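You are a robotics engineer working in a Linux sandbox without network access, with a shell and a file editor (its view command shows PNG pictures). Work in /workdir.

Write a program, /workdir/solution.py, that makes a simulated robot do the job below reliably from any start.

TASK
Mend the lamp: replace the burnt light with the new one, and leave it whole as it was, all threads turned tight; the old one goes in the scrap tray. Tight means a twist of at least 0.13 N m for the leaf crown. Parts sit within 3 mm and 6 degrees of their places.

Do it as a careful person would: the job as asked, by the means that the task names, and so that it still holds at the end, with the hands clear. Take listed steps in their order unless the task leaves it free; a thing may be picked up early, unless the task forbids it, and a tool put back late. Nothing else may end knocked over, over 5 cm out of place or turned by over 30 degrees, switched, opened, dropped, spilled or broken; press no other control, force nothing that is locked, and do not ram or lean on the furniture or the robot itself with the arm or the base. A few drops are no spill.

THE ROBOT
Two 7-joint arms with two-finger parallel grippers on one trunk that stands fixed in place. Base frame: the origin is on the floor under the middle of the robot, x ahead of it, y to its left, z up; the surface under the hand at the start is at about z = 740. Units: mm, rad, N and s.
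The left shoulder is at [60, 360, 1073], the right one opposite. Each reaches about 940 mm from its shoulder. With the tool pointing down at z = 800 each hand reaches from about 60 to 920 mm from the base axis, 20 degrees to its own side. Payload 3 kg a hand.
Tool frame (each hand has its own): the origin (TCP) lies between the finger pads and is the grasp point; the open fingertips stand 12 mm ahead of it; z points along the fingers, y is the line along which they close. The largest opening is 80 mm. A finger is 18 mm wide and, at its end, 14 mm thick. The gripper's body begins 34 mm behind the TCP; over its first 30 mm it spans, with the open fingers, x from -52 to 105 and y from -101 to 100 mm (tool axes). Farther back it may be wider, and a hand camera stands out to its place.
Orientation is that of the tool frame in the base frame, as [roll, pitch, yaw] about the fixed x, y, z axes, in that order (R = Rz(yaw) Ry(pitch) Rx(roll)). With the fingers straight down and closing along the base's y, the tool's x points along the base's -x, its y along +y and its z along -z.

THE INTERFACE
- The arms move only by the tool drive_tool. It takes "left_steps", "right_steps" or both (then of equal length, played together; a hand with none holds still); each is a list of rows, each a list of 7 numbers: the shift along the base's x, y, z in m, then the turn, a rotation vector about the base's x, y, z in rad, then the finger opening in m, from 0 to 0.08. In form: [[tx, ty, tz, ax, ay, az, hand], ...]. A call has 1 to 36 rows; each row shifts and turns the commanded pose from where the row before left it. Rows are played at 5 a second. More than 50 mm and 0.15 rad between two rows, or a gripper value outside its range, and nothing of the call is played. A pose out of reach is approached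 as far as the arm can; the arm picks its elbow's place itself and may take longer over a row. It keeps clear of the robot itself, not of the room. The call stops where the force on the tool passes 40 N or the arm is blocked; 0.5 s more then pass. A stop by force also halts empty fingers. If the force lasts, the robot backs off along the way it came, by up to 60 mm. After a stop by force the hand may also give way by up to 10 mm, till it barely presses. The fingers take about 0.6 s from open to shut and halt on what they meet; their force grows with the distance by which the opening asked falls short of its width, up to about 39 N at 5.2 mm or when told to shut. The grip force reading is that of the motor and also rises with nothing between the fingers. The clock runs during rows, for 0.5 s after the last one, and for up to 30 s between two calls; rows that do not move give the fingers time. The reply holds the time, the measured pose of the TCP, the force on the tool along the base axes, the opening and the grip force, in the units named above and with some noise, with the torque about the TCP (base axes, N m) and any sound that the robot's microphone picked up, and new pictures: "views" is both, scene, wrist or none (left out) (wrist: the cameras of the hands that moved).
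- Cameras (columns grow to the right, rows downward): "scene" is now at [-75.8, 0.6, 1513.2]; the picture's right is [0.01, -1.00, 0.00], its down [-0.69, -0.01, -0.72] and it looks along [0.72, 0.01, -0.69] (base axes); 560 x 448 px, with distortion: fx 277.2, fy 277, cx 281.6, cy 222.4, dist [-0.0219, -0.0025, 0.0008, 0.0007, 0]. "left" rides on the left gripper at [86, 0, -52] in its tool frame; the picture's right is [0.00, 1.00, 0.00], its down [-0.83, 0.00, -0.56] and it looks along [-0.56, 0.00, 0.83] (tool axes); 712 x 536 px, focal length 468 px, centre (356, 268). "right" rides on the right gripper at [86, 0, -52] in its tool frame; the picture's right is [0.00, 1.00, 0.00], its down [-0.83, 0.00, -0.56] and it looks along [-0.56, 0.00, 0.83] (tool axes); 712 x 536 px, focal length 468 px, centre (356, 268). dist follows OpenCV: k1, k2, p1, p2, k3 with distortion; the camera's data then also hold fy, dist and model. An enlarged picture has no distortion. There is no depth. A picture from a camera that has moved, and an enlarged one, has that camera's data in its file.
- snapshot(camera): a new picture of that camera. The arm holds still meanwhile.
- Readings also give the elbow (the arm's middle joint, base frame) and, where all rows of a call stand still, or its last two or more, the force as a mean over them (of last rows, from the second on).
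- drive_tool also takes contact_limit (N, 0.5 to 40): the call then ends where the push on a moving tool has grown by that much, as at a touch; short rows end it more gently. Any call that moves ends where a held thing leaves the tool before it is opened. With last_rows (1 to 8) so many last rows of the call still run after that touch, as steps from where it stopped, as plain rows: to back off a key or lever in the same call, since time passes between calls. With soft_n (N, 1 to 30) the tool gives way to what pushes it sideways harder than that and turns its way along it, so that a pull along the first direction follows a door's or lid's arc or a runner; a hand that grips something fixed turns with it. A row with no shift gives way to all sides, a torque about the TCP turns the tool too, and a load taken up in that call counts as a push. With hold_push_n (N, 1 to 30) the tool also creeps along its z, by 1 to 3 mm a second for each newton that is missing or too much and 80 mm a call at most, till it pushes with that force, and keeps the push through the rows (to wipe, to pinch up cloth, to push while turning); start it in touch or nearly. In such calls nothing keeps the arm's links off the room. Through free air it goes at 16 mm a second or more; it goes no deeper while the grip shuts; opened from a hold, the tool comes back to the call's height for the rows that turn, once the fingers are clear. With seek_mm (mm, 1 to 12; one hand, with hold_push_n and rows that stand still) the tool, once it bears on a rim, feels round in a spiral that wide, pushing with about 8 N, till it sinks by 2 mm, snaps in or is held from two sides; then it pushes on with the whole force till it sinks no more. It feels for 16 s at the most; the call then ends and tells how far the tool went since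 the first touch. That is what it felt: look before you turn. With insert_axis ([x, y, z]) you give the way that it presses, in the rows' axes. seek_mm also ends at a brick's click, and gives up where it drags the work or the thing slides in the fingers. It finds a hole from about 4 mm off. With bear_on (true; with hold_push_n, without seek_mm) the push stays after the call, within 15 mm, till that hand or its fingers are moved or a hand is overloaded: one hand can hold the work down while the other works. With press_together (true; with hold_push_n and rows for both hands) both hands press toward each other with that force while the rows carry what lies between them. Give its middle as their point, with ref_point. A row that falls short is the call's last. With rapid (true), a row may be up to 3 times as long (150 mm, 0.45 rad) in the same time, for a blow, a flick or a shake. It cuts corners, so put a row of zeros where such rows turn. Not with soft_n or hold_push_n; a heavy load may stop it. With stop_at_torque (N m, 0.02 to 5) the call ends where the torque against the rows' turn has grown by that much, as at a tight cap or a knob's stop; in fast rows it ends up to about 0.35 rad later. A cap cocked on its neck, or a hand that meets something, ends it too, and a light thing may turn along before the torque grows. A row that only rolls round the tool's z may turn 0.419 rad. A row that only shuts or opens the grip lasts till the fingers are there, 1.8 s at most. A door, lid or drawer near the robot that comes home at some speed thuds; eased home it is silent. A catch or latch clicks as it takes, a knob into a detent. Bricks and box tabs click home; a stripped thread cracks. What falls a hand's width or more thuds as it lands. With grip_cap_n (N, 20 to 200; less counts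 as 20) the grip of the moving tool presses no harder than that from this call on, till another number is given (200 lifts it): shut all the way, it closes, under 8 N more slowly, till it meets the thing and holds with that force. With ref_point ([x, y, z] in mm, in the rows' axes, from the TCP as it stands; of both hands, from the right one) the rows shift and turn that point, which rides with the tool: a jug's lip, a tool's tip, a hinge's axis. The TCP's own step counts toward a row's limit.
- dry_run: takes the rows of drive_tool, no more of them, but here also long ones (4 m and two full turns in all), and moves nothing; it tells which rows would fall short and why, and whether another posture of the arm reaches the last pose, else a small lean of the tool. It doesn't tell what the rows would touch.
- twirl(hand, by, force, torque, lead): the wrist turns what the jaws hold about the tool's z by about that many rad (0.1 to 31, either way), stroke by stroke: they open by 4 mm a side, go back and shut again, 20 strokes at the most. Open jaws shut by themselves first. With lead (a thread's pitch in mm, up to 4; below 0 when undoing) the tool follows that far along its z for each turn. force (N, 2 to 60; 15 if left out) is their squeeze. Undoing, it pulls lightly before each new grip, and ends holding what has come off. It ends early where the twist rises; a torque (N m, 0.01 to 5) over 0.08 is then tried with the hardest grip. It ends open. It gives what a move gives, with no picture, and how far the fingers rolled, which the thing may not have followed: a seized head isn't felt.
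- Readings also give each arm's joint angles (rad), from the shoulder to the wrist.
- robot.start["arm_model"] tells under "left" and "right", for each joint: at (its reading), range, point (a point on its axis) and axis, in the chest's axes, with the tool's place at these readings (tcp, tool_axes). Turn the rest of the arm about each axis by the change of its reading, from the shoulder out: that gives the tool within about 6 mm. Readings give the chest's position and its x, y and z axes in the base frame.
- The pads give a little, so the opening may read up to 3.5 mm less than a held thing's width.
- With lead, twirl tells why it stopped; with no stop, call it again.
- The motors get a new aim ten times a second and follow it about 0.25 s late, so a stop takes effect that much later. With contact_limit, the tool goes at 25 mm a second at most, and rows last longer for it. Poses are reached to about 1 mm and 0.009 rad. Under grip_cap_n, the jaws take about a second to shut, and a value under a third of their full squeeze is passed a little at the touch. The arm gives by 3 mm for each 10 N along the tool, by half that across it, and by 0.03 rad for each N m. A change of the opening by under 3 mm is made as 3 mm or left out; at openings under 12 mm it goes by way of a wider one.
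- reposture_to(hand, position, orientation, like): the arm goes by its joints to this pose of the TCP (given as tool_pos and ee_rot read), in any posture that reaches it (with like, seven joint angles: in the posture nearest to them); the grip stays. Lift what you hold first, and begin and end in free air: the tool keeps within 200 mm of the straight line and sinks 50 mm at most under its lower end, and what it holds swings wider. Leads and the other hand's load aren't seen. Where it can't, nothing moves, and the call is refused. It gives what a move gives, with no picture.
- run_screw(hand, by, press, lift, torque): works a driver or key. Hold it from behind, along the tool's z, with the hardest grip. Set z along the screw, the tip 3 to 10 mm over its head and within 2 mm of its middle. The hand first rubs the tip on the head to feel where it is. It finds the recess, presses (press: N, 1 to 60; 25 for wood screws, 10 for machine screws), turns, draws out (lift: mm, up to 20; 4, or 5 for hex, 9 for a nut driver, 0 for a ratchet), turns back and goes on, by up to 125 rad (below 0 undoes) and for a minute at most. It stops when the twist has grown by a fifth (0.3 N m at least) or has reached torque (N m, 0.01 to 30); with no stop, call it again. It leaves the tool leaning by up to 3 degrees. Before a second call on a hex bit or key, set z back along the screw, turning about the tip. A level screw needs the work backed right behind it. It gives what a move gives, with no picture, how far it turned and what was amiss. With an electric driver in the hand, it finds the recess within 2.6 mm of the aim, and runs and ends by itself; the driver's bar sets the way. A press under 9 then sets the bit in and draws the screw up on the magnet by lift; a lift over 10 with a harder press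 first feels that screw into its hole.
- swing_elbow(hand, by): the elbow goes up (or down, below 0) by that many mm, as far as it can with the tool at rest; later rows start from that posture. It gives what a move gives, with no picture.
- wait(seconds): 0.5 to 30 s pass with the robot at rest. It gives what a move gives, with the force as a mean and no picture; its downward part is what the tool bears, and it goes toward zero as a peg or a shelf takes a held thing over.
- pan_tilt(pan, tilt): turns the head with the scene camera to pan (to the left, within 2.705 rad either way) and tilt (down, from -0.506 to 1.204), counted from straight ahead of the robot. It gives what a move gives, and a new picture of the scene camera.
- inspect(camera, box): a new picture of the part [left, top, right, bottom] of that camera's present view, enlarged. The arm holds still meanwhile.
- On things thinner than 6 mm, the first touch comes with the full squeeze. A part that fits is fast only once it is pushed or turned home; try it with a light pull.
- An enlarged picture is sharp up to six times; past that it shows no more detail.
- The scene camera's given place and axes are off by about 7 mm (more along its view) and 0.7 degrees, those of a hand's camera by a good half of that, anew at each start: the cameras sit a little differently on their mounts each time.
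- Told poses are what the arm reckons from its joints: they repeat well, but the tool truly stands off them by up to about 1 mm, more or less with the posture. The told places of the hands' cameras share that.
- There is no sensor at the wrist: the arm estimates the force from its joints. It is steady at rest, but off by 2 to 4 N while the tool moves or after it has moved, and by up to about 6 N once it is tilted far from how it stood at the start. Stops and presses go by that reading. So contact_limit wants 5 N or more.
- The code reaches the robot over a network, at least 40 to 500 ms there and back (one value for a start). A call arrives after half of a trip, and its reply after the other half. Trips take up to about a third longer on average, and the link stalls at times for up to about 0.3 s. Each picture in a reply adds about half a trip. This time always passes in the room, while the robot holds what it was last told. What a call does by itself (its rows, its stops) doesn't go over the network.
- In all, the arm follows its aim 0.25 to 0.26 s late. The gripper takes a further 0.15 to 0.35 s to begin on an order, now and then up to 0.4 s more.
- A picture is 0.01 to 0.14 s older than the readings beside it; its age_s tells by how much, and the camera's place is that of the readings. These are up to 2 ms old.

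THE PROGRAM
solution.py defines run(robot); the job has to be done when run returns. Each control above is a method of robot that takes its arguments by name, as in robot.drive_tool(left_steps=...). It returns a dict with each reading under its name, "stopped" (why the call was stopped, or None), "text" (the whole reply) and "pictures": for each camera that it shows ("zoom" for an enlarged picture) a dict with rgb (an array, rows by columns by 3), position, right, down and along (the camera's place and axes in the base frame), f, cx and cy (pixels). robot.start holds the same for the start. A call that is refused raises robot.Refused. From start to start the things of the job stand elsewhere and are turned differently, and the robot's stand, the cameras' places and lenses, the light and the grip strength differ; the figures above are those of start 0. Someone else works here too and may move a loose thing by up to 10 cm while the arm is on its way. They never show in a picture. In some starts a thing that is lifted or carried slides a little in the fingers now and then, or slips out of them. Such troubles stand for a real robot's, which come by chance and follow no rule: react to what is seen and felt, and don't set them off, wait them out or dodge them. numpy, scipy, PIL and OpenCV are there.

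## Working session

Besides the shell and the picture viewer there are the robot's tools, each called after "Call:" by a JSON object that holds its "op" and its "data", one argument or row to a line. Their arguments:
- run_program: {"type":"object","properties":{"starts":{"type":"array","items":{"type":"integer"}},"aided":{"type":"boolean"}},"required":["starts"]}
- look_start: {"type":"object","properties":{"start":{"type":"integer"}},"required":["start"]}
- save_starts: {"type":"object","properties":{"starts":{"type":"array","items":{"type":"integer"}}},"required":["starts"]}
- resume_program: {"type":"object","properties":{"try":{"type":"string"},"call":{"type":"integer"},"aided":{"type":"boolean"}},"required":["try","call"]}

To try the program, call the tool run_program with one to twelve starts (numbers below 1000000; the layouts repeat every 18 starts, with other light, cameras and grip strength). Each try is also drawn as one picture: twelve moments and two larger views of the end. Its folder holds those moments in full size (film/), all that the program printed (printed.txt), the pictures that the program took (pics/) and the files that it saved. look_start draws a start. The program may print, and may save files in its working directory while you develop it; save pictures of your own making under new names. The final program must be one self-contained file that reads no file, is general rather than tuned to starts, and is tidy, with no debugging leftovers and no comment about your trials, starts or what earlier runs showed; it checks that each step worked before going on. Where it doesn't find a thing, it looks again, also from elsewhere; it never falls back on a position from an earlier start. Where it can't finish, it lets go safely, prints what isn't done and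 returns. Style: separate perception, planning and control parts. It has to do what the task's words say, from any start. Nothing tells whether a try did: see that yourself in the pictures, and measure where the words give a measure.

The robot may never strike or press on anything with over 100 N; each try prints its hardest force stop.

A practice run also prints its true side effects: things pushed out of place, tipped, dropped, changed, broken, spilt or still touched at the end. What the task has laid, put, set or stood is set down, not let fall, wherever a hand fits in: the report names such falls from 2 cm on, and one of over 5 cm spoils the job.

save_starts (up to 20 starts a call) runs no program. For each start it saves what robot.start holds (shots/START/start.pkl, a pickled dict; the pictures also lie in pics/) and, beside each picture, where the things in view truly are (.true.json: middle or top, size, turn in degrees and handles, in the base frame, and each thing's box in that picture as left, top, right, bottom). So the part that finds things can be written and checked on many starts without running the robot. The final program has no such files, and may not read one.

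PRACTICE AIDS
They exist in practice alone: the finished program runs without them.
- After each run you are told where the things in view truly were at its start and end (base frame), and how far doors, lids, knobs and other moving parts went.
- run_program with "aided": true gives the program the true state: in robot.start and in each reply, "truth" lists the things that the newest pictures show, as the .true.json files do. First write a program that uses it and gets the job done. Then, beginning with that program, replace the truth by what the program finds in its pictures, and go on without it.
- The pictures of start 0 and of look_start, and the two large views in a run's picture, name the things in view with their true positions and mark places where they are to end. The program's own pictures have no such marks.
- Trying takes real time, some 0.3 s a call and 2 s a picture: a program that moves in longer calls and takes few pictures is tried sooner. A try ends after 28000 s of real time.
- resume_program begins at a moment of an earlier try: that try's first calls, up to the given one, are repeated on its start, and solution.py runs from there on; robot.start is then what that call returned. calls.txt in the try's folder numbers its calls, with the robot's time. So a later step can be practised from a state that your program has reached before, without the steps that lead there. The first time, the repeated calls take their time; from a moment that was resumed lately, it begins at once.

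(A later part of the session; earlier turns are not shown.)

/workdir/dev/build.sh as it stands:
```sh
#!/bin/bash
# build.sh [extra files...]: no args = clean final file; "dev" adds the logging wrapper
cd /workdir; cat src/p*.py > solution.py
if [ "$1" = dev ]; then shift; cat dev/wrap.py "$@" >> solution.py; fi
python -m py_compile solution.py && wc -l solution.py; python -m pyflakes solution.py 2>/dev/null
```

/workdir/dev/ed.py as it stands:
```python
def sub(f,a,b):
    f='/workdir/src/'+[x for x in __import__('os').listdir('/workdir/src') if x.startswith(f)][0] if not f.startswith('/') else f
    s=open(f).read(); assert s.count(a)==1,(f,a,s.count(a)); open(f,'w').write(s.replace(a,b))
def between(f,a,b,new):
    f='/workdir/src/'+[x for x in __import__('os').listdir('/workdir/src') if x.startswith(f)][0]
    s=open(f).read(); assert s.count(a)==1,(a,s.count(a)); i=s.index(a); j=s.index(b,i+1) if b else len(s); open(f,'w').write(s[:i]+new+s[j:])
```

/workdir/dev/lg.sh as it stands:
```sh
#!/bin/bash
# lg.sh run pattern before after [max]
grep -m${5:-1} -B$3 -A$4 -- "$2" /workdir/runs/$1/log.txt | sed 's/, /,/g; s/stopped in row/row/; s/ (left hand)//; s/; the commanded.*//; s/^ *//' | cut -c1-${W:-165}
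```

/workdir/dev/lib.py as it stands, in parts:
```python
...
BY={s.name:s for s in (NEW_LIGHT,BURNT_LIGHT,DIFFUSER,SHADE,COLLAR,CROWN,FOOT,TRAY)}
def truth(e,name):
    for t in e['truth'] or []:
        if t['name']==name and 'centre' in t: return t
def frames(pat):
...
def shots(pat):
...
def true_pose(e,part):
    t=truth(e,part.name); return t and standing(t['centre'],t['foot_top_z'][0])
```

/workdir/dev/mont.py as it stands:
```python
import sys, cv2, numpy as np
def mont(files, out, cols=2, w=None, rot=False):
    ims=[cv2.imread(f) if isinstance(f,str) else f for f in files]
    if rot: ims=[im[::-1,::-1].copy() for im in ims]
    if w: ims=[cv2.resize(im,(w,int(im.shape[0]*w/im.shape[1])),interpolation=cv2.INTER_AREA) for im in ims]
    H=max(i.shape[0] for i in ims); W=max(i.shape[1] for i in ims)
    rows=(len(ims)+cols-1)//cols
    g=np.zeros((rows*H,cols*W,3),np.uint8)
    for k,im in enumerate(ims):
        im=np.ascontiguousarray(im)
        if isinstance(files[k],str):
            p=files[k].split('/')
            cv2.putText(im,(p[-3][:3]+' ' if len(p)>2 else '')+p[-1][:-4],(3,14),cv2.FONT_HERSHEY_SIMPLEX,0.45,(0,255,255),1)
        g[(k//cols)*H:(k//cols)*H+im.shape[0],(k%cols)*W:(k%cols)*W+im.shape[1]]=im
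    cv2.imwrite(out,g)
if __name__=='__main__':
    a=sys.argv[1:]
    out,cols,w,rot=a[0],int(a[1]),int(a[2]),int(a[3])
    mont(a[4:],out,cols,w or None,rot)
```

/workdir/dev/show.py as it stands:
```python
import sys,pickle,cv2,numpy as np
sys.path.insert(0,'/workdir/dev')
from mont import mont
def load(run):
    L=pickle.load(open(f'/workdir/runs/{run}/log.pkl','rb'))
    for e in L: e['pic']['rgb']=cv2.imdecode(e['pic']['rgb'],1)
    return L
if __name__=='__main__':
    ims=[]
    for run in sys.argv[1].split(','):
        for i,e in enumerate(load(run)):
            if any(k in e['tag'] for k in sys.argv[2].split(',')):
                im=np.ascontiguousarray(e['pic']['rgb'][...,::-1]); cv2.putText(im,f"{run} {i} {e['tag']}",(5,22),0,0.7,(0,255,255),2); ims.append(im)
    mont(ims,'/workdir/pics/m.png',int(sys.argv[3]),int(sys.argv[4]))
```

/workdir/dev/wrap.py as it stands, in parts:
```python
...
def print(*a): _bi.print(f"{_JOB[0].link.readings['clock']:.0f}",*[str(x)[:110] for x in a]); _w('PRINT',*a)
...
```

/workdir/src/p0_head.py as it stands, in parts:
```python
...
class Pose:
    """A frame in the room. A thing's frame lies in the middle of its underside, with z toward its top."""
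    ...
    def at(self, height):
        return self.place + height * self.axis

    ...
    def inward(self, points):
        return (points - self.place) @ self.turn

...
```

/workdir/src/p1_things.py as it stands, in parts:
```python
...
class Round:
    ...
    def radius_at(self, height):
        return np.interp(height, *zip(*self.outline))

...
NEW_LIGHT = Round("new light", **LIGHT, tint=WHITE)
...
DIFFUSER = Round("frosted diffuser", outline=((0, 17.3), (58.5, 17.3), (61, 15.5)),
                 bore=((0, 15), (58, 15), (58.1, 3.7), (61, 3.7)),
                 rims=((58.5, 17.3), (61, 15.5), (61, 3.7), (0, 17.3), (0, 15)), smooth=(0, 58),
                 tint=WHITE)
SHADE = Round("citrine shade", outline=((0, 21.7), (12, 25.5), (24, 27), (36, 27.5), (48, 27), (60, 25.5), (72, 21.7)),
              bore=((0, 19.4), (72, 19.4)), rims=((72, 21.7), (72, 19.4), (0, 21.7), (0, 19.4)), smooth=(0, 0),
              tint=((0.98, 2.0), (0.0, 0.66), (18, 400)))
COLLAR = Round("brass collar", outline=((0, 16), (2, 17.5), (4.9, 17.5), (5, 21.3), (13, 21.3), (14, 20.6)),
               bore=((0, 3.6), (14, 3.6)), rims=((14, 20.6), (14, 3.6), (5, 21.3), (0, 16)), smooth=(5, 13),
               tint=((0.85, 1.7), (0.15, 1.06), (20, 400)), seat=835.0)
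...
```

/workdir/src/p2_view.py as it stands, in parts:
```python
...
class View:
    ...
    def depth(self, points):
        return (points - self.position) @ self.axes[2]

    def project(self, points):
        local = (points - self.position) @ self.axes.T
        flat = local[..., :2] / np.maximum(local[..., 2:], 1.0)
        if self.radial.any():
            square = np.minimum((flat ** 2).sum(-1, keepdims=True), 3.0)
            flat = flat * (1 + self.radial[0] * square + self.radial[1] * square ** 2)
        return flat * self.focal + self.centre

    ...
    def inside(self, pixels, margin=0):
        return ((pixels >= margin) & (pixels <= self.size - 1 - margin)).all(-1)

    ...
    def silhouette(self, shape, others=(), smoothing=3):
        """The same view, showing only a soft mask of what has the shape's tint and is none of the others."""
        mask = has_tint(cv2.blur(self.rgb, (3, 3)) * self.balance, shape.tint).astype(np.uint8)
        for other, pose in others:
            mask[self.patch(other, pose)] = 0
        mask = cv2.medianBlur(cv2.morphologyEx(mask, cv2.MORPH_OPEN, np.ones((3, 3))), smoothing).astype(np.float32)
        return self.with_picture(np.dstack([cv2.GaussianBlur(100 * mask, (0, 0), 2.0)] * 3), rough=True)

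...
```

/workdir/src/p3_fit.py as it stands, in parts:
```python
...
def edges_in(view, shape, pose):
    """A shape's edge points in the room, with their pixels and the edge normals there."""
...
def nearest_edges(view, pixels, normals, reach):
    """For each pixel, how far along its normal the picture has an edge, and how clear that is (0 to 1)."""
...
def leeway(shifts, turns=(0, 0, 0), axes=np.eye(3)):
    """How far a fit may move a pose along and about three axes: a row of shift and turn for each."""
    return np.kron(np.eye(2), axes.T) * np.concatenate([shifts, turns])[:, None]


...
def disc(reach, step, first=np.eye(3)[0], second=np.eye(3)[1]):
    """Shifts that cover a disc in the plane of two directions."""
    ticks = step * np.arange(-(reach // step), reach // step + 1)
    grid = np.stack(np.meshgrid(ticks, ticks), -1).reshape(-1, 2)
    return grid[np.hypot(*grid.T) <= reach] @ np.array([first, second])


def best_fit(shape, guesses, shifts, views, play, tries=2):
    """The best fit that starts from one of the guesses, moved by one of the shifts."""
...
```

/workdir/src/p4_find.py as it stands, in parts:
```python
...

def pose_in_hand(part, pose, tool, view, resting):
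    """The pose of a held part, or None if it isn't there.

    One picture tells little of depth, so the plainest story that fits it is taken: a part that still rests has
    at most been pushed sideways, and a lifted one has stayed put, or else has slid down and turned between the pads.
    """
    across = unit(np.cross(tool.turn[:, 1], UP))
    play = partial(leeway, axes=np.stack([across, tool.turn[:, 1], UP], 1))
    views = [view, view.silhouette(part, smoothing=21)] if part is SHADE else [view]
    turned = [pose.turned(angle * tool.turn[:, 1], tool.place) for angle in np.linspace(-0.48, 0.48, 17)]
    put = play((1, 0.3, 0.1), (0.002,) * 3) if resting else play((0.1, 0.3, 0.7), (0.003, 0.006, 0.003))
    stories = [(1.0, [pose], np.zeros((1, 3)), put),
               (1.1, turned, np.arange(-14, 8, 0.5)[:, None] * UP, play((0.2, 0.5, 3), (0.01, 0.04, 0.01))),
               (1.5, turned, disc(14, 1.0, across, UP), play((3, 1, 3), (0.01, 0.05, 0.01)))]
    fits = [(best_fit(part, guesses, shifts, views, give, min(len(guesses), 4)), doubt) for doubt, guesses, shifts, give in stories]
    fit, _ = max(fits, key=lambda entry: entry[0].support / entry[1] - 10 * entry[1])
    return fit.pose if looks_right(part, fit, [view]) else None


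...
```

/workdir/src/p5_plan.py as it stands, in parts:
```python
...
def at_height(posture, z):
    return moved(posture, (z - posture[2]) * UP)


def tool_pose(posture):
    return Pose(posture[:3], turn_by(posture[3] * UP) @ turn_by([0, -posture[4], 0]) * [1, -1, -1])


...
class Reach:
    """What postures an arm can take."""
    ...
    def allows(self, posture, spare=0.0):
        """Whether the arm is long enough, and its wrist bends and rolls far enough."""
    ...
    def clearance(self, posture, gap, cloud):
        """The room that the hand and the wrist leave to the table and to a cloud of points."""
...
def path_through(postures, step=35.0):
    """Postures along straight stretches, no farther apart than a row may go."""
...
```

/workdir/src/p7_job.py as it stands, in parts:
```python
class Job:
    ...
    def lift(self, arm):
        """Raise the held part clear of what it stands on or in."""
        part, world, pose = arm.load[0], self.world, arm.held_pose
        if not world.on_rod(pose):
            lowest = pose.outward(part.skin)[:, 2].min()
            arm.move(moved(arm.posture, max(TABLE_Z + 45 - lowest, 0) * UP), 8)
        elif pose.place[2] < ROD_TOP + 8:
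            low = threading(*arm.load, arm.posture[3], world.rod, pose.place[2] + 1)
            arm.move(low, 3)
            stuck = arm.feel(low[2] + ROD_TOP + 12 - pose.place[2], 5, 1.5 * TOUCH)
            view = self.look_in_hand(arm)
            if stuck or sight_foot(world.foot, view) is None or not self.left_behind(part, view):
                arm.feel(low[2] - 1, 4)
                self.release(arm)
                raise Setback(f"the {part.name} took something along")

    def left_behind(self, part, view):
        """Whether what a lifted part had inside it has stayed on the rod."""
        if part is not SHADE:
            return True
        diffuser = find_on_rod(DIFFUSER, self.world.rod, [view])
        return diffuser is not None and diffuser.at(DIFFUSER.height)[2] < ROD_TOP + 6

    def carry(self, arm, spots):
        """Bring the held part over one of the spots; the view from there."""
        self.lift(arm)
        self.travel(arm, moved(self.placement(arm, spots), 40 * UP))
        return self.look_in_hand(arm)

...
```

```bash
cd /workdir; cat > dev/t_sh4.py <<'E'
from lib import *
H=[];D=[]
for e in itertools.chain(frames('009_start[0-6]'),shots('010_start[015]')):
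    t=truth(e,SHADE.name)
    if not t or t['tilt']>0: continue
    v=e['view']; p=true_pose(e,SHADE)
    if v.depth(p.at(36))>300 or not v.inside(v.project(p.at(36)),30) or (truth(e,COLLAR.name) and truth(e,COLLAR.name)['centre'][2]>800): continue
    v.known={}; m=v.silhouette(SHADE,smoothing=21 if v.depth(p.at(36))<150 else 7)
    pts,pix,nor=edges_in(m,SHADE,p); miss,clear=nearest_edges(m,pix,nor,16); ok=clear>.3
    H+=list(p.inward(pts)[ok,2]); D+=list((miss*v.depth(pts)/468*np.sign(((pix-pix.mean(0))*nor).sum(1)))[ok])
H,D=np.array(H),np.array(D)
for h in range(0,73,9): k=abs(H-h)<4.5; print(h,k.sum(),SHADE.radius_at(h).round(1),np.median(D[k]).round(2))
E
python dev/t_sh4.py
```

```text
0 668 21.7 1.39
9 931 24.6 1.54
18 1348 26.2 1.44
27 2780 27.1 1.44
36 3109 27.5 1.44
45 2754 27.1 1.22
54 2635 26.2 1.11
63 2549 24.6 1.1
72 3974 21.7 0.11
```

```bash
cd /workdir/dev && python - <<'E'
from ed import *
sub('p1','''"citrine shade", outline=((0, 21.7), (12, 25.5), (24, 27), (36, 27.5), (48, 27), (60, 25.5), (72, 21.7)),
''','''"citrine shade",
              outline=((0, 21.7), (8, 25.8), (16, 27.3), (32, 28.6), (40, 28.6), (56, 27.1), (64, 25.4), (72, 21.7)),
''')
sub('p4','''def pose_in_hand(''','''def light_is_covered(rod, view):
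    """Whether the diffuser is seen down on the foot, rather than the light inside it."""
    diffuser, light = (best_fit(part, [rod], disc(2.2, 0.7), [view], leeway((0.5, 0.5, 0.2))) for part in (DIFFUSER, NEW_LIGHT))
    return diffuser.support > max(light.support, 17)


def pose_in_hand(''')
between('p7','    def left_behind(','    def carry(','')
sub('p7','not self.left_behind(part, view)','(part is SHADE and not light_is_covered(world.rod, view))')
E
cd ..; dev/build.sh dev; (python dev/t_hand.py | grep shade) & python dev/t_find.py; wait
```

```text
1720 solution.py
008_start0 67 frosted diffuser ([779.0, 166.0, 768.0], 67) (array([778., 167., 763.]), 102, array([123.26,   0.7 ])) 8.8
008_start0 76 frosted diffuser ([798.0, 149.0, 764.0], 106) (array([803., 152., 756.]), 107, array([128.93,   0.75])) 8.0
008_start0 77 leaf crown ([757.0, 174.0, 760.0], 68) (array([758., 176., 752.]), 71, array([69.26,  0.69])) 0.7
008_start0 68 citrine shade ([724.0, 238.0, 768.0], 90) None 0.8
008_start11 77 brass collar ([820.0, 15.0, 754.0], 160) (array([821.,  17., 747.]), 0, array([114.56,   0.74])) 2.3
008_start11 77 leaf crown ([795.0, 44.0, 754.0], 89) (array([795.,  42., 754.]), 89, array([60.24,  0.58])) 0.4
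008_start11 76 frosted diffuser ([751.0, 22.0, 757.0], 90) (array([751.,  22., 758.]), 90, array([177.82,   0.8 ])) 5.4
008_start11 76 new light ([773.0, -26.0, 748.0], 0) (array([773., -26., 748.]), 0, array([140.21,   0.82])) 2.9
008_start11 76 brass collar ([820.0, 15.0, 754.0], 160) (array([821.,  19., 746.]), 0, array([89.14,  0.63])) 2.6
008_start11 76 leaf crown ([795.0, 44.0, 754.0], 89) (array([795.,  43., 754.]), 87, array([69.56,  0.63])) 0.6
009_start5 31 frosted diffuser ([804.0, 387.0, 757.0], 90) (array([804., 387., 759.]), 90, array([178.33,   0.9 ])) 2.6
009_start5 5 new light ([754.0, -18.0, 748.0], 0) (array([754., -18., 748.]), 0, array([157.24,   0.91])) 0.4
009_start5 4 new light ([754.0, -18.0, 748.0], 0) None 0.6
009_start5 2 new light ([754.0, -18.0, 748.0], 0) (array([753., -17., 748.]), 0, array([144.31,   0.88])) 0.4
009_start5 26 brass collar ([679.0, 334.0, 747.0], 0) (array([724., 115., 775.]), 0, array([65.74,  0.51])) 4.6
009_start5 26 burnt light ([735.0, 110.0, 776.0], 0) None 0.1
009_start6 46 burnt light None (array([574.,  57., 748.]), 0, array([141.31,   0.84])) 0.8
009_start6 42 burnt light ([528.0, 95.0, 755.0], 134) (array([528.,  95., 753.]), 6, array([81.93,  0.56])) 0.7
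009_start6 42 new light ([520.0, 119.0, 748.0], 0) (array([520., 119., 748.]), 0, array([126.91,   0.76])) 0.6
009_start6 42 leaf crown ([495.0, 272.0, 762.0], 0) (array([494., 272., 762.]), 0, array([60.61,  0.64])) 0.6
009_start6 42 frosted diffuser None None 0.8
009_start6 42 citrine shade ([681.0, 326.0, 776.0], 0) None 0.1
009_start6 42 brass collar ([575.0, 383.0, 747.0], 0) (array([591., 131., 789.]), 95, array([28.04,  0.36])) 2.9
009_start6 32 frosted diffuser None None 4.0
009_start6 32 brass collar ([575.0, 383.0, 747.0], 0) None 4.2
citrine shade 44 mean [ 0.25 -0.14  0.54 -0.02  0.22] sd [0.76 0.68 1.46 2.2  0.27]
~citrine shade 22 mean [ 0.23 -0.19  0.18  0.2   0.  ] sd [0.36 0.54 0.6  0.13 0.  ]
citrine shade 4:24 [ 4.2 -0.7  8.9] 10.7/25
```

Call:
{"op": "run_program", "data": {
  "starts": [0,1,2,3,4,5,6,7],
  "aided": true
}}

```text
start 0: the program ran to its end; ended at 470 s after 216 calls; force stops 0; side effects: none; picture: runs/011_start0/film.png
truly, at the start (base frame, mm): citrine shade middle [735.0, 210.0, 804.0], turned -90.0 degrees; brass collar middle [735.0, 210.0, 842.0], turned -90.0 degrees; new light middle [622.0, 158.0, 748.0], turned 0.0 degrees; leaf crown middle [735.0, 210.0, 871.0], turned -90.0 degrees; scrap tray top [725.0, -40.0, 744.0], turned -90.0 degrees; scrap tray middle [725.0, -40.0, 751.0], turned -90.0 degrees
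truly, at the end (base frame, mm): frosted diffuser middle [514.0, 163.0, 770.0], turned -72.0 degrees; citrine shade middle [586.0, -4.0, 776.0], turned -89.0 degrees; brass collar middle [562.0, 260.0, 747.0], turned -89.0 degrees; new light middle [736.0, 209.0, 776.0], turned 7.0 degrees; leaf crown middle [658.0, 356.0, 762.0], turned 17.0 degrees; burnt light middle [725.0, -41.0, 752.0], turned -10.0 degrees; scrap tray top [725.0, -40.0, 744.0], turned -90.0 degrees
464 setback: the new light sits too high
 call last):
  File "solution.py", line 1718, in run
    try: _run(robot)
         ~~~~^^^^^^^
  File "solution.py", line 1649, in run
    job.insist(steps[0][1])
    ~~~~~~~~~~^^^^^^^^^^^^^
  File "solution.py", line 1264, in insist
    return step()
  File "solution.py", line 1623, in fit_light
    self.put_on(NEW_LIGHT)
    ~~~~~~~~~~~^^^^^^^^^^^
  File "solution.py", line 1629, in put_on
    self.leave_on_rod(part)
    ~~~~~~~~~~~~~~~~~^^^^^^
  File "solution.py", line 1560, in leave_on_rod
    self.release(self.worker)
    ~~~~~~~~~~~~^^^^^^^^^^^^^
  File "solution.py", line 1508, in release
    part = arm.load[0]
           ~~~~~~~~^^^
TypeError: 'NoneType' object is not subscriptable

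start 1: the program ran to its end; ended at 273 s after 111 calls; force stops 0; side effects: pine diffuser is still touched; picture: runs/011_start1/film.png
truly, at the start (base frame, mm): citrine shade middle [635.0, 10.0, 804.0], turned -90.0 degrees; brass collar middle [635.0, 10.0, 842.0], turned -90.0 degrees; new light middle [669.0, -133.0, 748.0], turned 95.0 degrees; leaf crown middle [635.0, 10.0, 871.0], turned -90.0 degrees; scrap tray top [625.0, -240.0, 744.0], turned -90.0 degrees; scrap tray middle [625.0, -240.0, 751.0], turned -90.0 degrees; marble lamp foot middle [635.0, 10.0, 800.0], turned -90.0 degrees
truly, at the end (base frame, mm): frosted diffuser middle [395.0, 486.0, 1065.0], turned 6.0 degrees; citrine shade middle [587.0, 189.0, 776.0], turned -90.0 degrees; brass collar middle [491.0, 93.0, 747.0], turned -90.0 degrees; new light middle [669.0, -133.0, 748.0], turned 95.0 degrees; leaf crown middle [706.0, 164.0, 762.0], turned 32.0 degrees; burnt light middle [635.0, 10.0, 776.0], turned -90.0 degrees; scrap tray top [625.0, -240.0, 744.0], turned -90.0 degrees
267 setback: the left hand finds no free way
267 setback: the left hand finds no free way
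267 setback: the left hand finds no free way
267 setback: the left hand finds no free way
267 setback: the left hand finds no free way
267 setback: the left hand finds no free way
267 setback: the left hand finds no free way
267 setback: the left hand finds no free way
267 setback: the left hand finds no free way
267 setback: the left hand finds no free way
267 not done: take off the frosted diffuser; put the burnt light in the scrap tray; fit the new light; put on the frosted di

start 2: the program ran to its end; ended at 470 s after 232 calls; force stops 0; side effects: none; picture: runs/011_start2/film.png
truly, at the start (base frame, mm): citrine shade middle [685.0, 110.0, 804.0], turned -90.0 degrees; brass collar middle [685.0, 110.0, 842.0], turned -90.0 degrees; new light middle [752.0, -86.0, 748.0], turned 58.0 degrees; leaf crown middle [685.0, 110.0, 871.0], turned -90.0 degrees; scrap tray top [644.0, -128.0, 744.0], turned 126.0 degrees; scrap tray middle [644.0, -128.0, 751.0], turned 126.0 degrees; marble lamp foot middle [685.0, 110.0, 800.0], turned -90.0 degrees
truly, at the end (base frame, mm): frosted diffuser middle [562.0, -4.0, 770.0], turned -90.0 degrees; citrine shade middle [466.0, 92.0, 776.0], turned -90.0 degrees; brass collar middle [539.0, 188.0, 747.0], turned -90.0 degrees; new light middle [685.0, 110.0, 776.0], turned 83.0 degrees; leaf crown middle [683.0, 284.0, 762.0], turned 24.0 degrees; burnt light middle [645.0, -128.0, 752.0], turned -90.0 degrees; scrap tray top [645.0, -129.0, 744.0], turned 126.0 degrees
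400 setback: the new light isn't where it was
464 setback: the new light sits too high
 call last):
  File "solution.py", line 1718, in run
    try: _run(robot)
         ~~~~^^^^^^^
  File "solution.py", line 1649, in run
    job.insist(steps[0][1])
    ~~~~~~~~~~^^^^^^^^^^^^^
  File "solution.py", line 1264, in insist
    return step()
  File "solution.py", line 1623, in fit_light
    self.put_on(NEW_LIGHT)
    ~~~~~~~~~~~^^^^^^^^^^^
  File "solution.py", line 1629, in put_on
    self.leave_on_rod(part)
    ~~~~~~~~~~~~~~~~~^^^^^^
  File "solution.py", line 1560, in leave_on_rod
    self.release(self.worker)
    ~~~~~~~~~~~~^^^^^^^^^^^^^
  File "solution.py", line 1508, in release
    part = arm.load[0]
           ~~~~~~~~^^^
TypeError: 'NoneType' object is not subscriptable

start 3: the program ran to its end; ended at 1397 s after 541 calls; force stops 1, the hardest at 84 N; side effects: none; picture: runs/011_start3/film.png
truly, at the start (base frame, mm): citrine shade middle [785.0, 10.0, 804.0], turned -90.0 degrees; brass collar middle [785.0, 10.0, 842.0], turned -90.0 degrees; new light middle [649.0, -51.0, 748.0], turned 151.0 degrees; leaf crown middle [785.0, 10.0, 871.0], turned -90.0 degrees; scrap tray top [761.0, -230.0, 744.0], turned -56.0 degrees
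truly, at the end (base frame, mm): citrine shade middle [784.0, 11.0, 804.0], turned -80.0 degrees; brass collar middle [784.0, 10.0, 842.0], turned -102.0 degrees; leaf crown middle [785.0, 10.0, 871.0], turned -20.0 degrees; burnt light middle [762.0, -229.0, 752.0], turned -72.0 degrees; scrap tray top [761.0, -230.0, 744.0], turned -56.0 degrees
1034 setback: the leaf crown didn't run down its thread
1137 setback: the leaf crown doesn't go down the rod
1303 setback: the left hand finds no free way
1392 done: the lamp is mended

start 4: the program ran to its end; ended at 1003 s after 382 calls; force stops 0; side effects: none; picture: runs/011_start4/film.png
truly, at the start (base frame, mm): citrine shade middle [785.0, 160.0, 804.0], turned -90.0 degrees; brass collar middle [785.0, 160.0, 842.0], turned -90.0 degrees; new light middle [645.0, 48.0, 748.0], turned 108.0 degrees; leaf crown middle [785.0, 160.0, 871.0], turned -90.0 degrees; scrap tray top [775.0, -90.0, 744.0], turned -90.0 degrees; scrap tray middle [775.0, -90.0, 751.0], turned -90.0 degrees; marble lamp foot middle [785.0, 160.0, 800.0], turned -90.0 degrees
truly, at the end (base frame, mm): citrine shade middle [784.0, 160.0, 804.0], turned -98.0 degrees; brass collar middle [784.0, 160.0, 842.0], turned -82.0 degrees; leaf crown middle [785.0, 160.0, 871.0], turned 123.0 degrees; burnt light middle [776.0, -89.0, 752.0], turned -9.0 degrees; scrap tray top [775.0, -91.0, 744.0], turned -90.0 degrees
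274 setback: the leaf crown doesn't come off
996 done: the lamp is mended

start 5: the program ran to its end; ended at 414 s after 202 calls; force stops 0; side effects: none; picture: runs/011_start5/film.png
truly, at the start (base frame, mm): citrine shade middle [735.0, 110.0, 804.0], turned -90.0 degrees; brass collar middle [735.0, 110.0, 842.0], turned -90.0 degrees; new light middle [754.0, -18.0, 748.0], turned 24.0 degrees; leaf crown middle [735.0, 110.0, 871.0], turned -90.0 degrees; scrap tray top [725.0, -140.0, 744.0], turned -90.0 degrees; scrap tray middle [725.0, -140.0, 751.0], turned -90.0 degrees
truly, at the end (base frame, mm): frosted diffuser middle [634.0, -28.0, 770.0], turned -90.0 degrees; citrine shade middle [538.0, 69.0, 776.0], turned -90.0 degrees; brass collar middle [586.0, 188.0, 747.0], turned -90.0 degrees; new light middle [735.0, 110.0, 776.0], turned 32.0 degrees; leaf crown middle [730.0, 284.0, 762.0], turned 25.0 degrees; burnt light middle [726.0, -140.0, 752.0], turned -10.0 degrees; scrap tray top [725.0, -140.0, 744.0], turned -90.0 degrees
408 setback: the new light sits too high
 call last):
  File "solution.py", line 1718, in run
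    try: _run(robot)
         ~~~~^^^^^^^
  File "solution.py", line 1649, in run
    job.insist(steps[0][1])
    ~~~~~~~~~~^^^^^^^^^^^^^
  File "solution.py", line 1264, in insist
    return step()
  File "solution.py", line 1623, in fit_light
    self.put_on(NEW_LIGHT)
    ~~~~~~~~~~~^^^^^^^^^^^
  File "solution.py", line 1629, in put_on
    self.leave_on_rod(part)
    ~~~~~~~~~~~~~~~~~^^^^^^
  File "solution.py", line 1560, in leave_on_rod
    self.release(self.worker)
    ~~~~~~~~~~~~^^^^^^^^^^^^^
  File "solution.py", line 1508, in release
    part = arm.load[0]
           ~~~~~~~~^^^
TypeError: 'NoneType' object is not subscriptable

start 6: the program ran to its end; ended at 214 s after 63 calls; force stops 0; side effects: pine crown is still touched; picture: runs/011_start6/film.png
truly, at the start (base frame, mm): citrine shade middle [635.0, 160.0, 804.0], turned -90.0 degrees; brass collar middle [635.0, 160.0, 842.0], turned -90.0 degrees; new light middle [523.0, 114.0, 748.0], turned 66.0 degrees; leaf crown middle [635.0, 160.0, 871.0], turned -90.0 degrees; scrap tray top [519.0, -16.0, 744.0], turned -107.0 degrees; scrap tray middle [519.0, -16.0, 751.0], turned -107.0 degrees; marble lamp foot middle [635.0, 160.0, 800.0], turned -90.0 degrees
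truly, at the end (base frame, mm): citrine shade middle [635.0, 160.0, 804.0], turned -90.0 degrees; brass collar middle [635.0, 160.0, 842.0], turned -90.0 degrees; new light middle [523.0, 114.0, 748.0], turned 66.0 degrees; leaf crown middle [400.0, 500.0, 1096.0], turned 174.0 degrees; scrap tray top [519.0, -16.0, 744.0], turned -107.0 degrees
205 setback: the left hand finds no free way
205 setback: the left hand finds no free way
205 setback: the left hand finds no free way
205 setback: the left hand finds no free way
205 setback: the left hand finds no free way
205 setback: the left hand finds no free way
205 setback: the left hand finds no free way
205 setback: the left hand finds no free way
205 setback: the left hand finds no free way
205 setback: the left hand finds no free way
205 not done: take off the leaf crown; take off the brass collar; take off the citrine shade; take off the frosted diffuser;

start 7: the program ran to its end; ended at 180 s after 50 calls; force stops 0; side effects: pine crown is still touched; picture: runs/011_start7/film.png
truly, at the start (base frame, mm): citrine shade middle [685.0, 10.0, 804.0], turned -90.0 degrees; brass collar middle [685.0, 10.0, 842.0], turned -90.0 degrees; new light middle [596.0, 124.0, 748.0], turned -78.0 degrees; leaf crown middle [685.0, 10.0, 871.0], turned -90.0 degrees; scrap tray top [675.0, -240.0, 744.0], turned -90.0 degrees; marble lamp foot middle [685.0, 10.0, 800.0], turned -90.0 degrees; scrap tray middle [675.0, -240.0, 751.0], turned -90.0 degrees
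truly, at the end (base frame, mm): citrine shade middle [684.0, 10.0, 804.0], turned -90.0 degrees; brass collar middle [684.0, 10.0, 842.0], turned -90.0 degrees; new light middle [596.0, 124.0, 748.0], turned -78.0 degrees; leaf crown middle [400.0, 501.0, 1096.0], turned -172.0 degrees; scrap tray top [675.0, -240.0, 744.0], turned -90.0 degrees
173 setback: the left hand finds no free way
173 setback: the left hand finds no free way
173 setback: the left hand finds no free way
173 setback: the left hand finds no free way
173 setback: the left hand finds no free way
173 setback: the left hand finds no free way
173 setback: the left hand finds no free way
173 setback: the left hand finds no free way
173 setback: the left hand finds no free way
173 setback: the left hand finds no free way
173 not done: take off the leaf crown; take off the brass collar; take off the citrine shade; take off the frosted diffuser;
```

```bash
cd /workdir; cat > dev/t_way.py <<'E'
from lib import *
for f in sys.argv[1:]:
    sign,start,goal,gap,cloud,load=pickle.load(open(f,'rb')); reach=Reach('left' if sign>0 else 'right')
    print(f,start,goal,load and load[0],'allows goal',reach.allows(goal,-4),'clear',round(reach.clearance(start,gap,cloud),1),round(reach.clearance(goal,gap,cloud),1))
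    for z in (900,950):
        P=path_through([start,at_height(start,z),at_height(goal,z),goal],30)
        print('  ',z,''.join('.' if reach.allows(p,-4) else 'X' for p in P),[round(reach.clearance(p,gap,cloud)) for p in P])
    if load:
        part=BY[load[0]]; pose=tool_pose(goal)@Pose(*load[1:]); pts=pose.inward(cloud); d=np.hypot(*pts.T[:2]); print('   nearest',cloud[d.argmin()],d.min())
E
python dev/t_way.py runs/011_start[1367]/noway1.pkl; dev/lg.sh 011_start0 "sits too high" 14 0; grep "SEE find_on_rod new" runs/01[01]*/log.txt | cut -c6-150; python dev/show.py 011_start0,011_start2,011_start3 "fit_light put_on" 3 530
```

```text
runs/011_start1/noway1.pkl [632.88  11.49 932.75  -0.55   0.6 ] [ 512.13 -122.74  840.99   -0.55    0.6 ] frosted diffuser allows goal True clear 50.0 8.2
   900 .......... [46, 31, 27, 40, 50, 39, 23, 7, 7, 8]
   950 ........... [50, 50, 50, 50, 50, 38, 26, 12, 6, 7, 8]
   nearest [ 579.19 -195.6   762.  ] 96.77417235684877
runs/011_start3/noway1.pkl [784.1   11.5  863.    -1.19   0.  ] [738.53  90.24 905.71  -0.38   0.62] None allows goal True clear 2.8 50.0
   900 XXXX....... [19, 33, 34, 36, 40, 45, 49, 50, 50, 50, 50]
   950 XXXXX........ [26, 50, 50, 50, 50, 50, 50, 50, 50, 50, 50, 50, 50]
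runs/011_start6/noway1.pkl [635.42 159.41 888.61   5.08   0.01] [562.45 307.9  796.56   4.78   0.02] leaf crown allows goal True clear 20.9 44.4
   900 XXX........ [31, 35, 47, 50, 50, 50, 50, 50, 50, 50, 44]
   950 XXXXX.......... [40, 50, 50, 50, 50, 50, 50, 50, 50, 50, 50, 50, 50, 50, 44]
   nearest [592.05 223.75 754.  ] 89.45201569262899
runs/011_start7/noway1.pkl [685.08   9.26 888.18   4.72   0.04] [705.91 188.52 796.23   4.72   0.04] leaf crown allows goal True clear 20.9 17.7
   900 X.......... [31, 37, 50, 44, 40, 29, 18, 18, 18, 18, 18]
   950 XXX............ [40, 50, 50, 50, 50, 44, 40, 29, 18, 18, 18, 18, 18, 18, 18]
   nearest [608.96 129.11 748.45] 113.78683096096078
#200 447 l fit_light>strain [734.1,209.4,787.5] -0.21 0.592 e [0.3,-0.0,1.4] F [-0.1,1.6,3.7] Mz 0.02 g 26.0 
#201 448 l fit_light>strain [734.2,209.4,787.4] -0.21 0.593 e [0.4,-0.0,2.8] F [-0.8,1.5,5.5] Mz 0.03 g 26.0 
#202 449 l fit_light>strain [734.3,209.5,787.4] -0.21 0.593 e [0.5,0.1,4.3] F [-1.6,1.6,7.1] Mz 0.03 g 26.0 
#203 450 l fit_light>strain [734.3,209.5,787.3] -0.21 0.595 e [0.5,0.1,5.7] F [-2.5,1.7,10.9] Mz 0.03 g 26.0 
#204 452 l fit_light>strain [734.4,209.5,787.3] -0.21 0.597 e [0.6,0.1,7.2] F [-3.1,2.1,12.5] Mz 0.03 g 26.0 
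#205 453 l fit_light>strain [734.4,209.4,787.2] -0.21 0.597 e [0.6,-0.0,8.6] F [-4.1,2.5,15.9] Mz 0.04 g 26.0 
#206 454 l fit_light>strain [733.7,209.8,786.2] -0.2 0.599 e [-0.1,0.4,9.1] F [-6.8,3.2,17.2] Mz 0.19 g 26.0 heard: snap
#207 455 l release>ease [733.7,209.8,786.3] -0.2 0.593 e [-0.1,0.4,0.1] F [0.1,0.7,2.2] Mz 0.23 g 26.0 
#208 456 l release>set_opening [733.7,209.7,786.2] -0.2 0.59 e [-0.1,0.3,0.0] F [-0.3,0.8,-0.1] Mz 0.1 g 46.2 
#209 462 l leave_on_rod>feel [734.0,208.5,920.2] -0.2 0.592 e [0.2,-0.9,0.2] F [-0.7,1.7,-0.6] Mz 0.06 g 46.2 
#211 464 l views_of>travel [672.0,275.0,905.2] -0.12 0.621 e [0.1,-0.3,-0.5] F [0.1,0.0,0.2] Mz 0.26 g 46.2 
#212 PIC 40 fit_light>put_on>leave_on_rod>check_seat>look_at_lamp>views_of>look
SEE sight_foot lamp foot [735.7,209.2,740.0] tilt 0.0  ERR [-0.3,0.2] z 740.0 tilt 0 ag [] 0.1s
SEE find_on_rod new light [735.3,209.7,770.7] tilt 0.1  ERR [-0.7,0.7] z 768.0 tilt 0 ag [0.67] 0.1s
PRINT setback: the new light sits too high
010_start3/log.txt:     SEE find_on_rod new light [785.4, 11.4, 769.4] tilt 0.1  ERR [-0.6, 1.4] z 768.0 tilt 0 ag [0.64] 0.1s
010_start5/log.txt:     SEE find_on_rod new light [735.0, 109.8, 769.2] tilt 0.1  ERR [0.0, -0.2] z 768.0 tilt 0 ag [0.65] 0.1s
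011_start0/log.txt:     SEE find_on_rod new light [735.3, 209.7, 770.7] tilt 0.1  ERR [-0.7, 0.7] z 768.0 tilt 0 ag [0.67] 0.1s
011_start2/log.txt:     SEE find_on_rod new light [685.1, 111.1, 770.7] tilt 0.0  ERR [0.1, 1.2] z 768.0 tilt 0 ag [0.66] 0.1s
011_start3/log.txt:     SEE find_on_rod new light [785.4, 11.1, 769.1] tilt 0.0  ERR [-0.6, 1.1] z 768.0 tilt 0 ag [0.65] 0.1s
011_start4/log.txt:     SEE find_on_rod new light [785.9, 160.6, 770.2] tilt 0.0  ERR [0.9, 0.6] z 768.0 tilt 0 ag [0.66] 0.1s
011_start5/log.txt:     SEE find_on_rod new light [734.9, 110.8, 771.7] tilt 0.0  ERR [-0.1, 0.8] z 768.0 tilt 0 ag [0.66] 0.1s
```

View /workdir/pics/m.png

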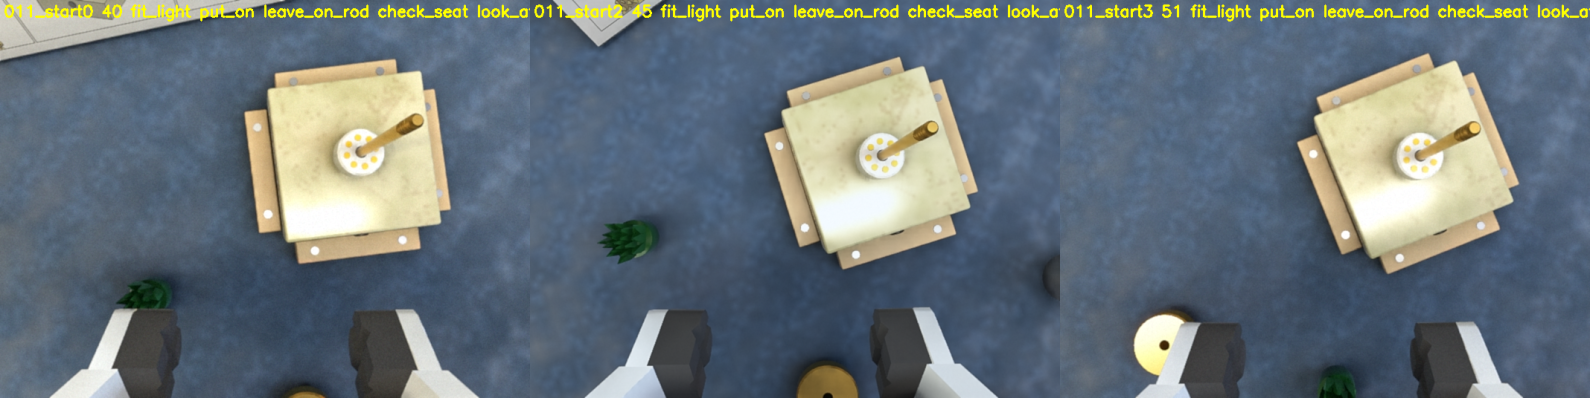

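```bash
cd /workdir; for s in 3 4; do grep "twirl\|PRINT\|find_on_rod leaf\|passed\|force" runs/011_start$s/log.txt | sed 's/, /,/g; s/e \[[^]]*\]//; s/fingers rolled/r/' | cut -c1-230; echo; done; grep -h twirl runs/010_start5/log.txt | sed 's/, /,/g; s/e \[[^]]*\]//; s/fingers rolled/r/' | cut -c1-200
```

```text
#36 117 l unscrew>twirl [784.7,11.3,869.1] -1.83 0.014  F [-0.9,-0.3,1.4] Mz -0.13 g 41.5 r: -17.453 | strokes: 6
#37 163 l unscrew>twirl [784.3,10.8,875.8] -1.83 0.004  F [-1.7,-0.4,-1.2] Mz -0.19 g 26.4 r: -9.425 | strokes: 4 | stopped: it has come off its thread and is still held
     SEE find_on_rod leaf crown [784.7,10.6,851.3] tilt 0.2  ERR [-0.3,0.6] z 853.0 tilt 0 ag [0.69] 0.1s
#363 671 l screw_on>twirl [785.0,10.8,866.9] 2.02 0.012  F [1.0,-0.2,0.8] Mz -0.02 g 41.5 r: 13.23 | strokes: 6
#364 735 l screw_on>twirl [785.2,9.8,867.5] -0.99 -0.009  F [0.0,-0.3,0.8] Mz -0.1 g 42.0 r: 7.016 | strokes: 7
#365 801 l screw_on>twirl [783.6,11.3,868.1] -1.05 -0.0  F [-0.7,-0.8,-0.3] Mz -0.15 g 40.3 r: 4.765 | strokes: 8
     SEE find_on_rod leaf crown [783.5,10.7,848.0] tilt 0.2  ERR [-0.5,-0.2] z 849.0 tilt 0 ag [0.73] 0.0s
#376 885 l unscrew>twirl [784.2,11.3,866.3] 2.38 0.016  F [0.0,-0.2,1.3] Mz -0.07 g 40.3 r: -13.177 | strokes: 6
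#377 933 l unscrew>twirl [777.1,2.4,864.4] -2.8 0.038  F [-1.4,1.1,1.2] Mz 0.05 g 35.1 stops so far: 1,the hardest at 84 N | stopped: the force on the tool passed its limit at 84 N (the readings are from after the stop); the  | r:
#378 1001 l unscrew>twirl [784.3,10.5,866.4] -1.47 0.019  F [-0.5,0.9,0.4] Mz -0.12 g 38.9 stops so far: 1,the hardest at 84 N | r: -2.461 | strokes: 8
#379 1033 l unscrew>twirl [783.8,10.4,873.2] -1.81 0.03  F [-0.5,-0.6,0.0] Mz -0.1 g 25.5 stops so far: 1,the hardest at 84 N | r: -5.934 | strokes: 3 | stopped: it has come off its thread and is still held
PRINT setback: the leaf crown didn't run down its thread
     SEE find_on_rod leaf crown None ag [0.06] 0.0s
PRINT setback: the leaf crown doesn't go down the rod
     SEE find_on_rod leaf crown [784.1,12.4,848.5] tilt 0.0  ERR [-0.9,1.4] z 853.0 tilt 0 ag [0.68] 0.0s
#516 1236 l screw_on>twirl [784.9,10.6,862.9] 0.35 -0.014  F [0.2,-0.5,1.0] Mz 0.02 g 40.6 stops so far: 1,the hardest at 84 N | r: 15.219 | strokes: 6
#517 1274 l screw_on>twirl [784.1,11.4,863.1] -1.18 0.0  F [0.0,-1.2,1.0] Mz -0.04 g 26.1 stops so far: 1,the hardest at 84 N | r: 2.234 | strokes: 6 | stopped: the arm has no room for the strokes
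#518 1302 l screw_on>twirl [784.1,11.5,863.0] -1.19 0.0  F [0.2,-1.4,1.0] Mz -0.03 g 26.1 stops so far: 1,the hardest at 84 N | r: 0.035 | strokes: 5 | stopped: the arm has no room for the strokes
PRINT setback: the left hand finds no free way
     SEE find_on_rod leaf crown [783.5,10.9,849.5] tilt 0.1  ERR [-0.5,-0.1] z 850.0 tilt 0 ag [0.73] 0.0s
#531 1376 l screw_on>twirl [784.6,10.5,865.5] -2.52 0.005  F [-0.3,-1.1,0.4] Mz -0.12 g 41.5 stops so far: 1,the hardest at 84 N | r: 7.994 | strokes: 6 | stopped: the twist at the wrist rose to the torque asked for
     SEE find_on_rod leaf crown [783.8,11.1,848.5] tilt 0.2  ERR [-1.2,1.2] z 849.0 tilt 0 ag [0.8] 0.0s
PRINT done: the lamp is mended

#36 118 l unscrew>twirl [785.0,160.1,868.5] -1.31 0.005  F [0.4,0.0,0.2] Mz -0.09 g 40.8 r: -14.678 | strokes: 6
#37 181 l unscrew>twirl [785.0,159.6,870.0] -1.47 0.002  F [-0.8,0.6,-0.7] Mz -0.07 g 40.8 r: -12.392 | strokes: 5
#38 228 l unscrew>twirl [784.5,160.1,870.2] 2.54 -0.016  F [0.9,0.0,-1.4] Mz -0.11 g 40.4 r: -3.386 | strokes: 5 | stopped: it turns too hard,or the strokes slip,at about 0.92 N m
#39 274 l unscrew>twirl [781.3,162.6,870.5] 2.45 -0.012  F [0.2,1.2,-0.7] Mz -0.07 g 41.6 r: -2.374 | strokes: 6 | stopped: it turns too hard,or the strokes slip,at about 0.88 N m
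PRINT setback: the leaf crown doesn't come off
#48 336 l unscrew>twirl [784.3,160.5,866.0] 2.25 -0.009  F [-0.4,0.9,-0.9] Mz 0.01 g 40.8 r: -5.131 | strokes: 6 | stopped: it turns too hard,or the strokes slip,at about 0.84 N m
#49 353 l unscrew>twirl [785.5,157.0,870.8] -1.38 0.009  F [0.0,0.6,-2.8] Mz -0.2 g 25.6 r: -2.635 | strokes: 3 | stopped: it has come off its thread and is still held
     SEE find_on_rod leaf crown [785.1,161.8,848.2] tilt 0.0  ERR [-3.9,5.8] z 848.0 tilt 17 ag [0.69] 0.0s
#372 915 l screw_on>twirl [784.9,160.5,863.8] -0.81 0.014  F [-0.5,0.5,-0.6] Mz -0.06 g 39.6 r: 16.232 | strokes: 6
#373 985 l screw_on>twirl [784.9,160.5,862.0] 1.89 -0.003  F [-0.5,-0.1,-1.0] Mz -0.12 g 40.4 r: 12.636 | strokes: 7 | stopped: the twist at the wrist rose to the torque asked for
     SEE find_on_rod leaf crown [785.4,159.9,850.1] tilt 0.2  ERR [0.4,-0.1] z 849.0 tilt 0 ag [0.71] 0.0s
PRINT done: the lamp is mended

#37 125 l unscrew>twirl [735.0,109.6,870.2] -1.4 0.0  F [-1.2,-0.5,1.7] Mz -0.25 g 41.2 r: -17.82 | strokes: 7
#38 194 l unscrew>twirl [734.4,110.1,871.6] 2.87 0.0  F [-1.8,-0.8,0.6] Mz 0.02 g 40.8 r: -10.472 | strokes: 6
#39 263 l unscrew>twirl [734.3,110.6,878.1] -1.46 0.0  F [0.4,-1.3,-1.3] Mz -0.25 g 26.6 r: -11.345 | strokes: 8 | stopped: it has come off its thread and is still held
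#547 955 l screw_on>twirl [734.7,110.0,864.9] -0.88 0.01  F [0.3,-1.1,1.1] Mz 0.17 g 40.6 r: 16.232 | strokes: 6
#548 1004 l screw_on>twirl [734.5,110.0,863.0] 0.38 0.002  F [0.0,-0.7,-0.1] Mz 0.03 g 40.6 r: 8.57 | strokes: 5 | stopped: the twist at the wrist rose to the torque asked for
```

```bash
cd /workdir; grep -n "def \(un\)\?screw" -A22 dev/a2.py | cut -c1-200 | head -60; grep -h -i "rolled" runs/009_start*/log.txt runs/009_start*/printed.txt 2>/dev/null | sed 's/, /,/g' | cut -c1-250 | head -30; ls runs/009_start3
```

```text
69.0 l twirl [735.3,210.5,878.7,4.997,-0.002] F [-0.8,-0.5,-0.9] M [0.17,-0.05,-0.03] gap 26.9 27.2 ['fingers rolled: -5.411','strokes: 2','stopped: it has come off its thread and is still held']
395.3 l twirl [734.4,210.2,863.5,3.035,0.0] F [-0.5,-0.8,0.3] M [0.21,0.04,0.15] gap 41.8 0.0 ['stops so far: 1','fingers rolled: 1.117','strokes: 3','stopped: the twist at the wrist rose to the torque asked for']
112.7 l twirl [634.4,9.9,879.9,4.676,-0.0] F [0.7,-1.2,-0.6] M [0.18,0.03,-0.1] gap 27.0 28.5 ['fingers rolled: -11.711','strokes: 6','stopped: it has come off its thread and is still held']
73.4 l twirl [784.7,159.5,878.3,4.937,0.005] F [-1.0,-0.5,-0.2] M [0.36,0.06,0.05] gap 26.8 29.0 ['fingers rolled: -5.411','strokes: 2','stopped: it has come off its thread and is still held']
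439.5 l twirl [785.2,159.9,861.8,2.402,0.001] F [-0.5,-2.2,0.0] M [0.61,0.1,0.1] gap 40.6 0.0 ['stops so far: 7,the hardest at 49 N','fingers rolled: 3.56','strokes: 4','stopped: the twist at the wrist rose to the torque asked for']
78.2 l twirl [785.4,10.0,879.0,4.41,-0.003] F [-1.3,-0.6,-1.9] M [0.22,-0.14,-0.06] gap 26.6 24.5 ['fingers rolled: -5.061','strokes: 2','stopped: it has come off its thread and is still held']
518.6 l twirl [784.8,11.3,863.5,1.783,0.005] F [0.8,-0.9,1.3] M [0.03,0.13,0.03] gap 41.6 0.1 ['fingers rolled: 11.292','strokes: 6','stopped: the twist at the wrist rose to the torque asked for']
76.9 l twirl [684.8,110.7,878.6,4.831,0.007] F [0.3,-0.8,-2.5] M [0.05,0.16,0.08] gap 26.7 25.1 ['fingers rolled: -5.411','strokes: 2','stopped: it has come off its thread and is still held']
431.6 l twirl [685.0,109.9,863.6,2.822,0.005] F [0.7,-0.9,-0.7] M [-0.09,0.02,0.0] gap 40.6 0.0 ['stops so far: 1','fingers rolled: 1.1','strokes: 3','stopped: the twist at the wrist rose to the torque asked for']
71.0 l twirl [784.6,9.9,879.1,4.41,-0.005] F [0.2,-0.5,-0.3] M [0.06,-0.04,-0.05] gap 26.4 26.8 ['fingers rolled: -5.061','strokes: 2','stopped: it has come off its thread and is still held']
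382.6 l twirl [785.0,10.8,863.7,2.808,-0.002] F [0.2,-0.6,-0.2] M [-0.01,0.1,-0.09] gap 40.6 0.1 ['stops so far: 1,the hardest at 40 N','fingers rolled: 1.117','strokes: 3','stopped: the twist at the wrist rose to the torque asked for']
76.6 l twirl [784.6,159.7,878.1,4.939,-0.002] F [-0.1,0.2,-1.5] M [-0.03,0.0,-0.12] gap 27.2 30.9 ['fingers rolled: -5.411','strokes: 2','stopped: it has come off its thread and is still held']
70.4 l twirl [734.2,109.4,877.6,4.857,0.004] F [0.3,-0.1,-0.7] M [-0.13,0.05,-0.23] gap 26.9 28.8 ['fingers rolled: -5.411','strokes: 2','stopped: it has come off its thread and is still held']
407.2 l twirl [735.0,110.4,871.3,-0.798,-0.005] F [-0.5,-1.1,0.2] M [-0.09,0.04,-0.12] gap 41.9 0.0 ['stops so far: 2','fingers rolled: 16.406','strokes: 6']
79.1 l twirl [635.2,159.9,878.8,4.873,0.002] F [-0.9,-1.3,-0.8] M [0.15,-0.15,-0.01] gap 27.0 32.1 ['fingers rolled: -5.411','strokes: 2','stopped: it has come off its thread and is still held']
478.1 l twirl [634.7,159.8,864.4,0.641,0.004] F [-0.3,1.0,-0.1] M [-0.04,0.06,-0.01] gap 41.2 0.0 ['stops so far: 3,the hardest at 70 N','fingers rolled: 6.999','strokes: 5','stopped: the twist at the wrist rose to the torque asked for']
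70.0 l twirl [684.1,10.0,878.9,4.705,0.0] F [1.0,1.6,-0.1] M [-0.17,0.29,-0.09] gap 26.5 27.8 ['fingers rolled: -5.411','strokes: 2','stopped: it has come off its thread and is still held']
360.3 l twirl [690.4,9.7,883.3,2.115,0.002] F [0.7,-0.1,-0.3] M [0.08,0.19,-0.08] gap 0.0 0.0 ['heard: thud,thud,thud,thud','stops so far: 5,the hardest at 47 N','fingers rolled: 0.524','strokes: 1','stopped: the grip shut on nothing']
73.2 l twirl [634.9,159.1,879.2,4.881,-0.002] F [0.8,0.3,0.7] M [0.01,-0.08,-0.01] gap 27.0 30.1 ['fingers rolled: -5.411','strokes: 2','stopped: it has come off its thread and is still held']
431.3 l twirl [634.7,160.1,868.2,0.649,-0.003] F [1.6,-0.8,3.3] M [0.28,0.2,-0.18] gap 41.0 0.0 ['stops so far: 1,the hardest at 40 N','fingers rolled: 9.617','strokes: 5','stopped: the twist at the wrist rose to the torque asked for']
74.4 l twirl [734.6,108.8,878.2,4.85,-0.002] F [0.1,-1.0,-1.0] M [0.09,-0.05,-0.01] gap 26.7 28.8 ['fingers rolled: -5.411','strokes: 2','stopped: it has come off its thread and is still held']
429.3 l twirl [735.2,110.3,863.7,2.951,0.002] F [-1.2,-1.2,0.6] M [0.0,-0.18,0.18] gap 40.4 0.1 ['stops so far: 2,the hardest at 43 N','fingers rolled: 1.1','strokes: 3','stopped: the twist at the wrist rose to the torque asked for']
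calls.txt
film
film.png
log.pkl
log.txt
pics
printed.txt
solution.py
```

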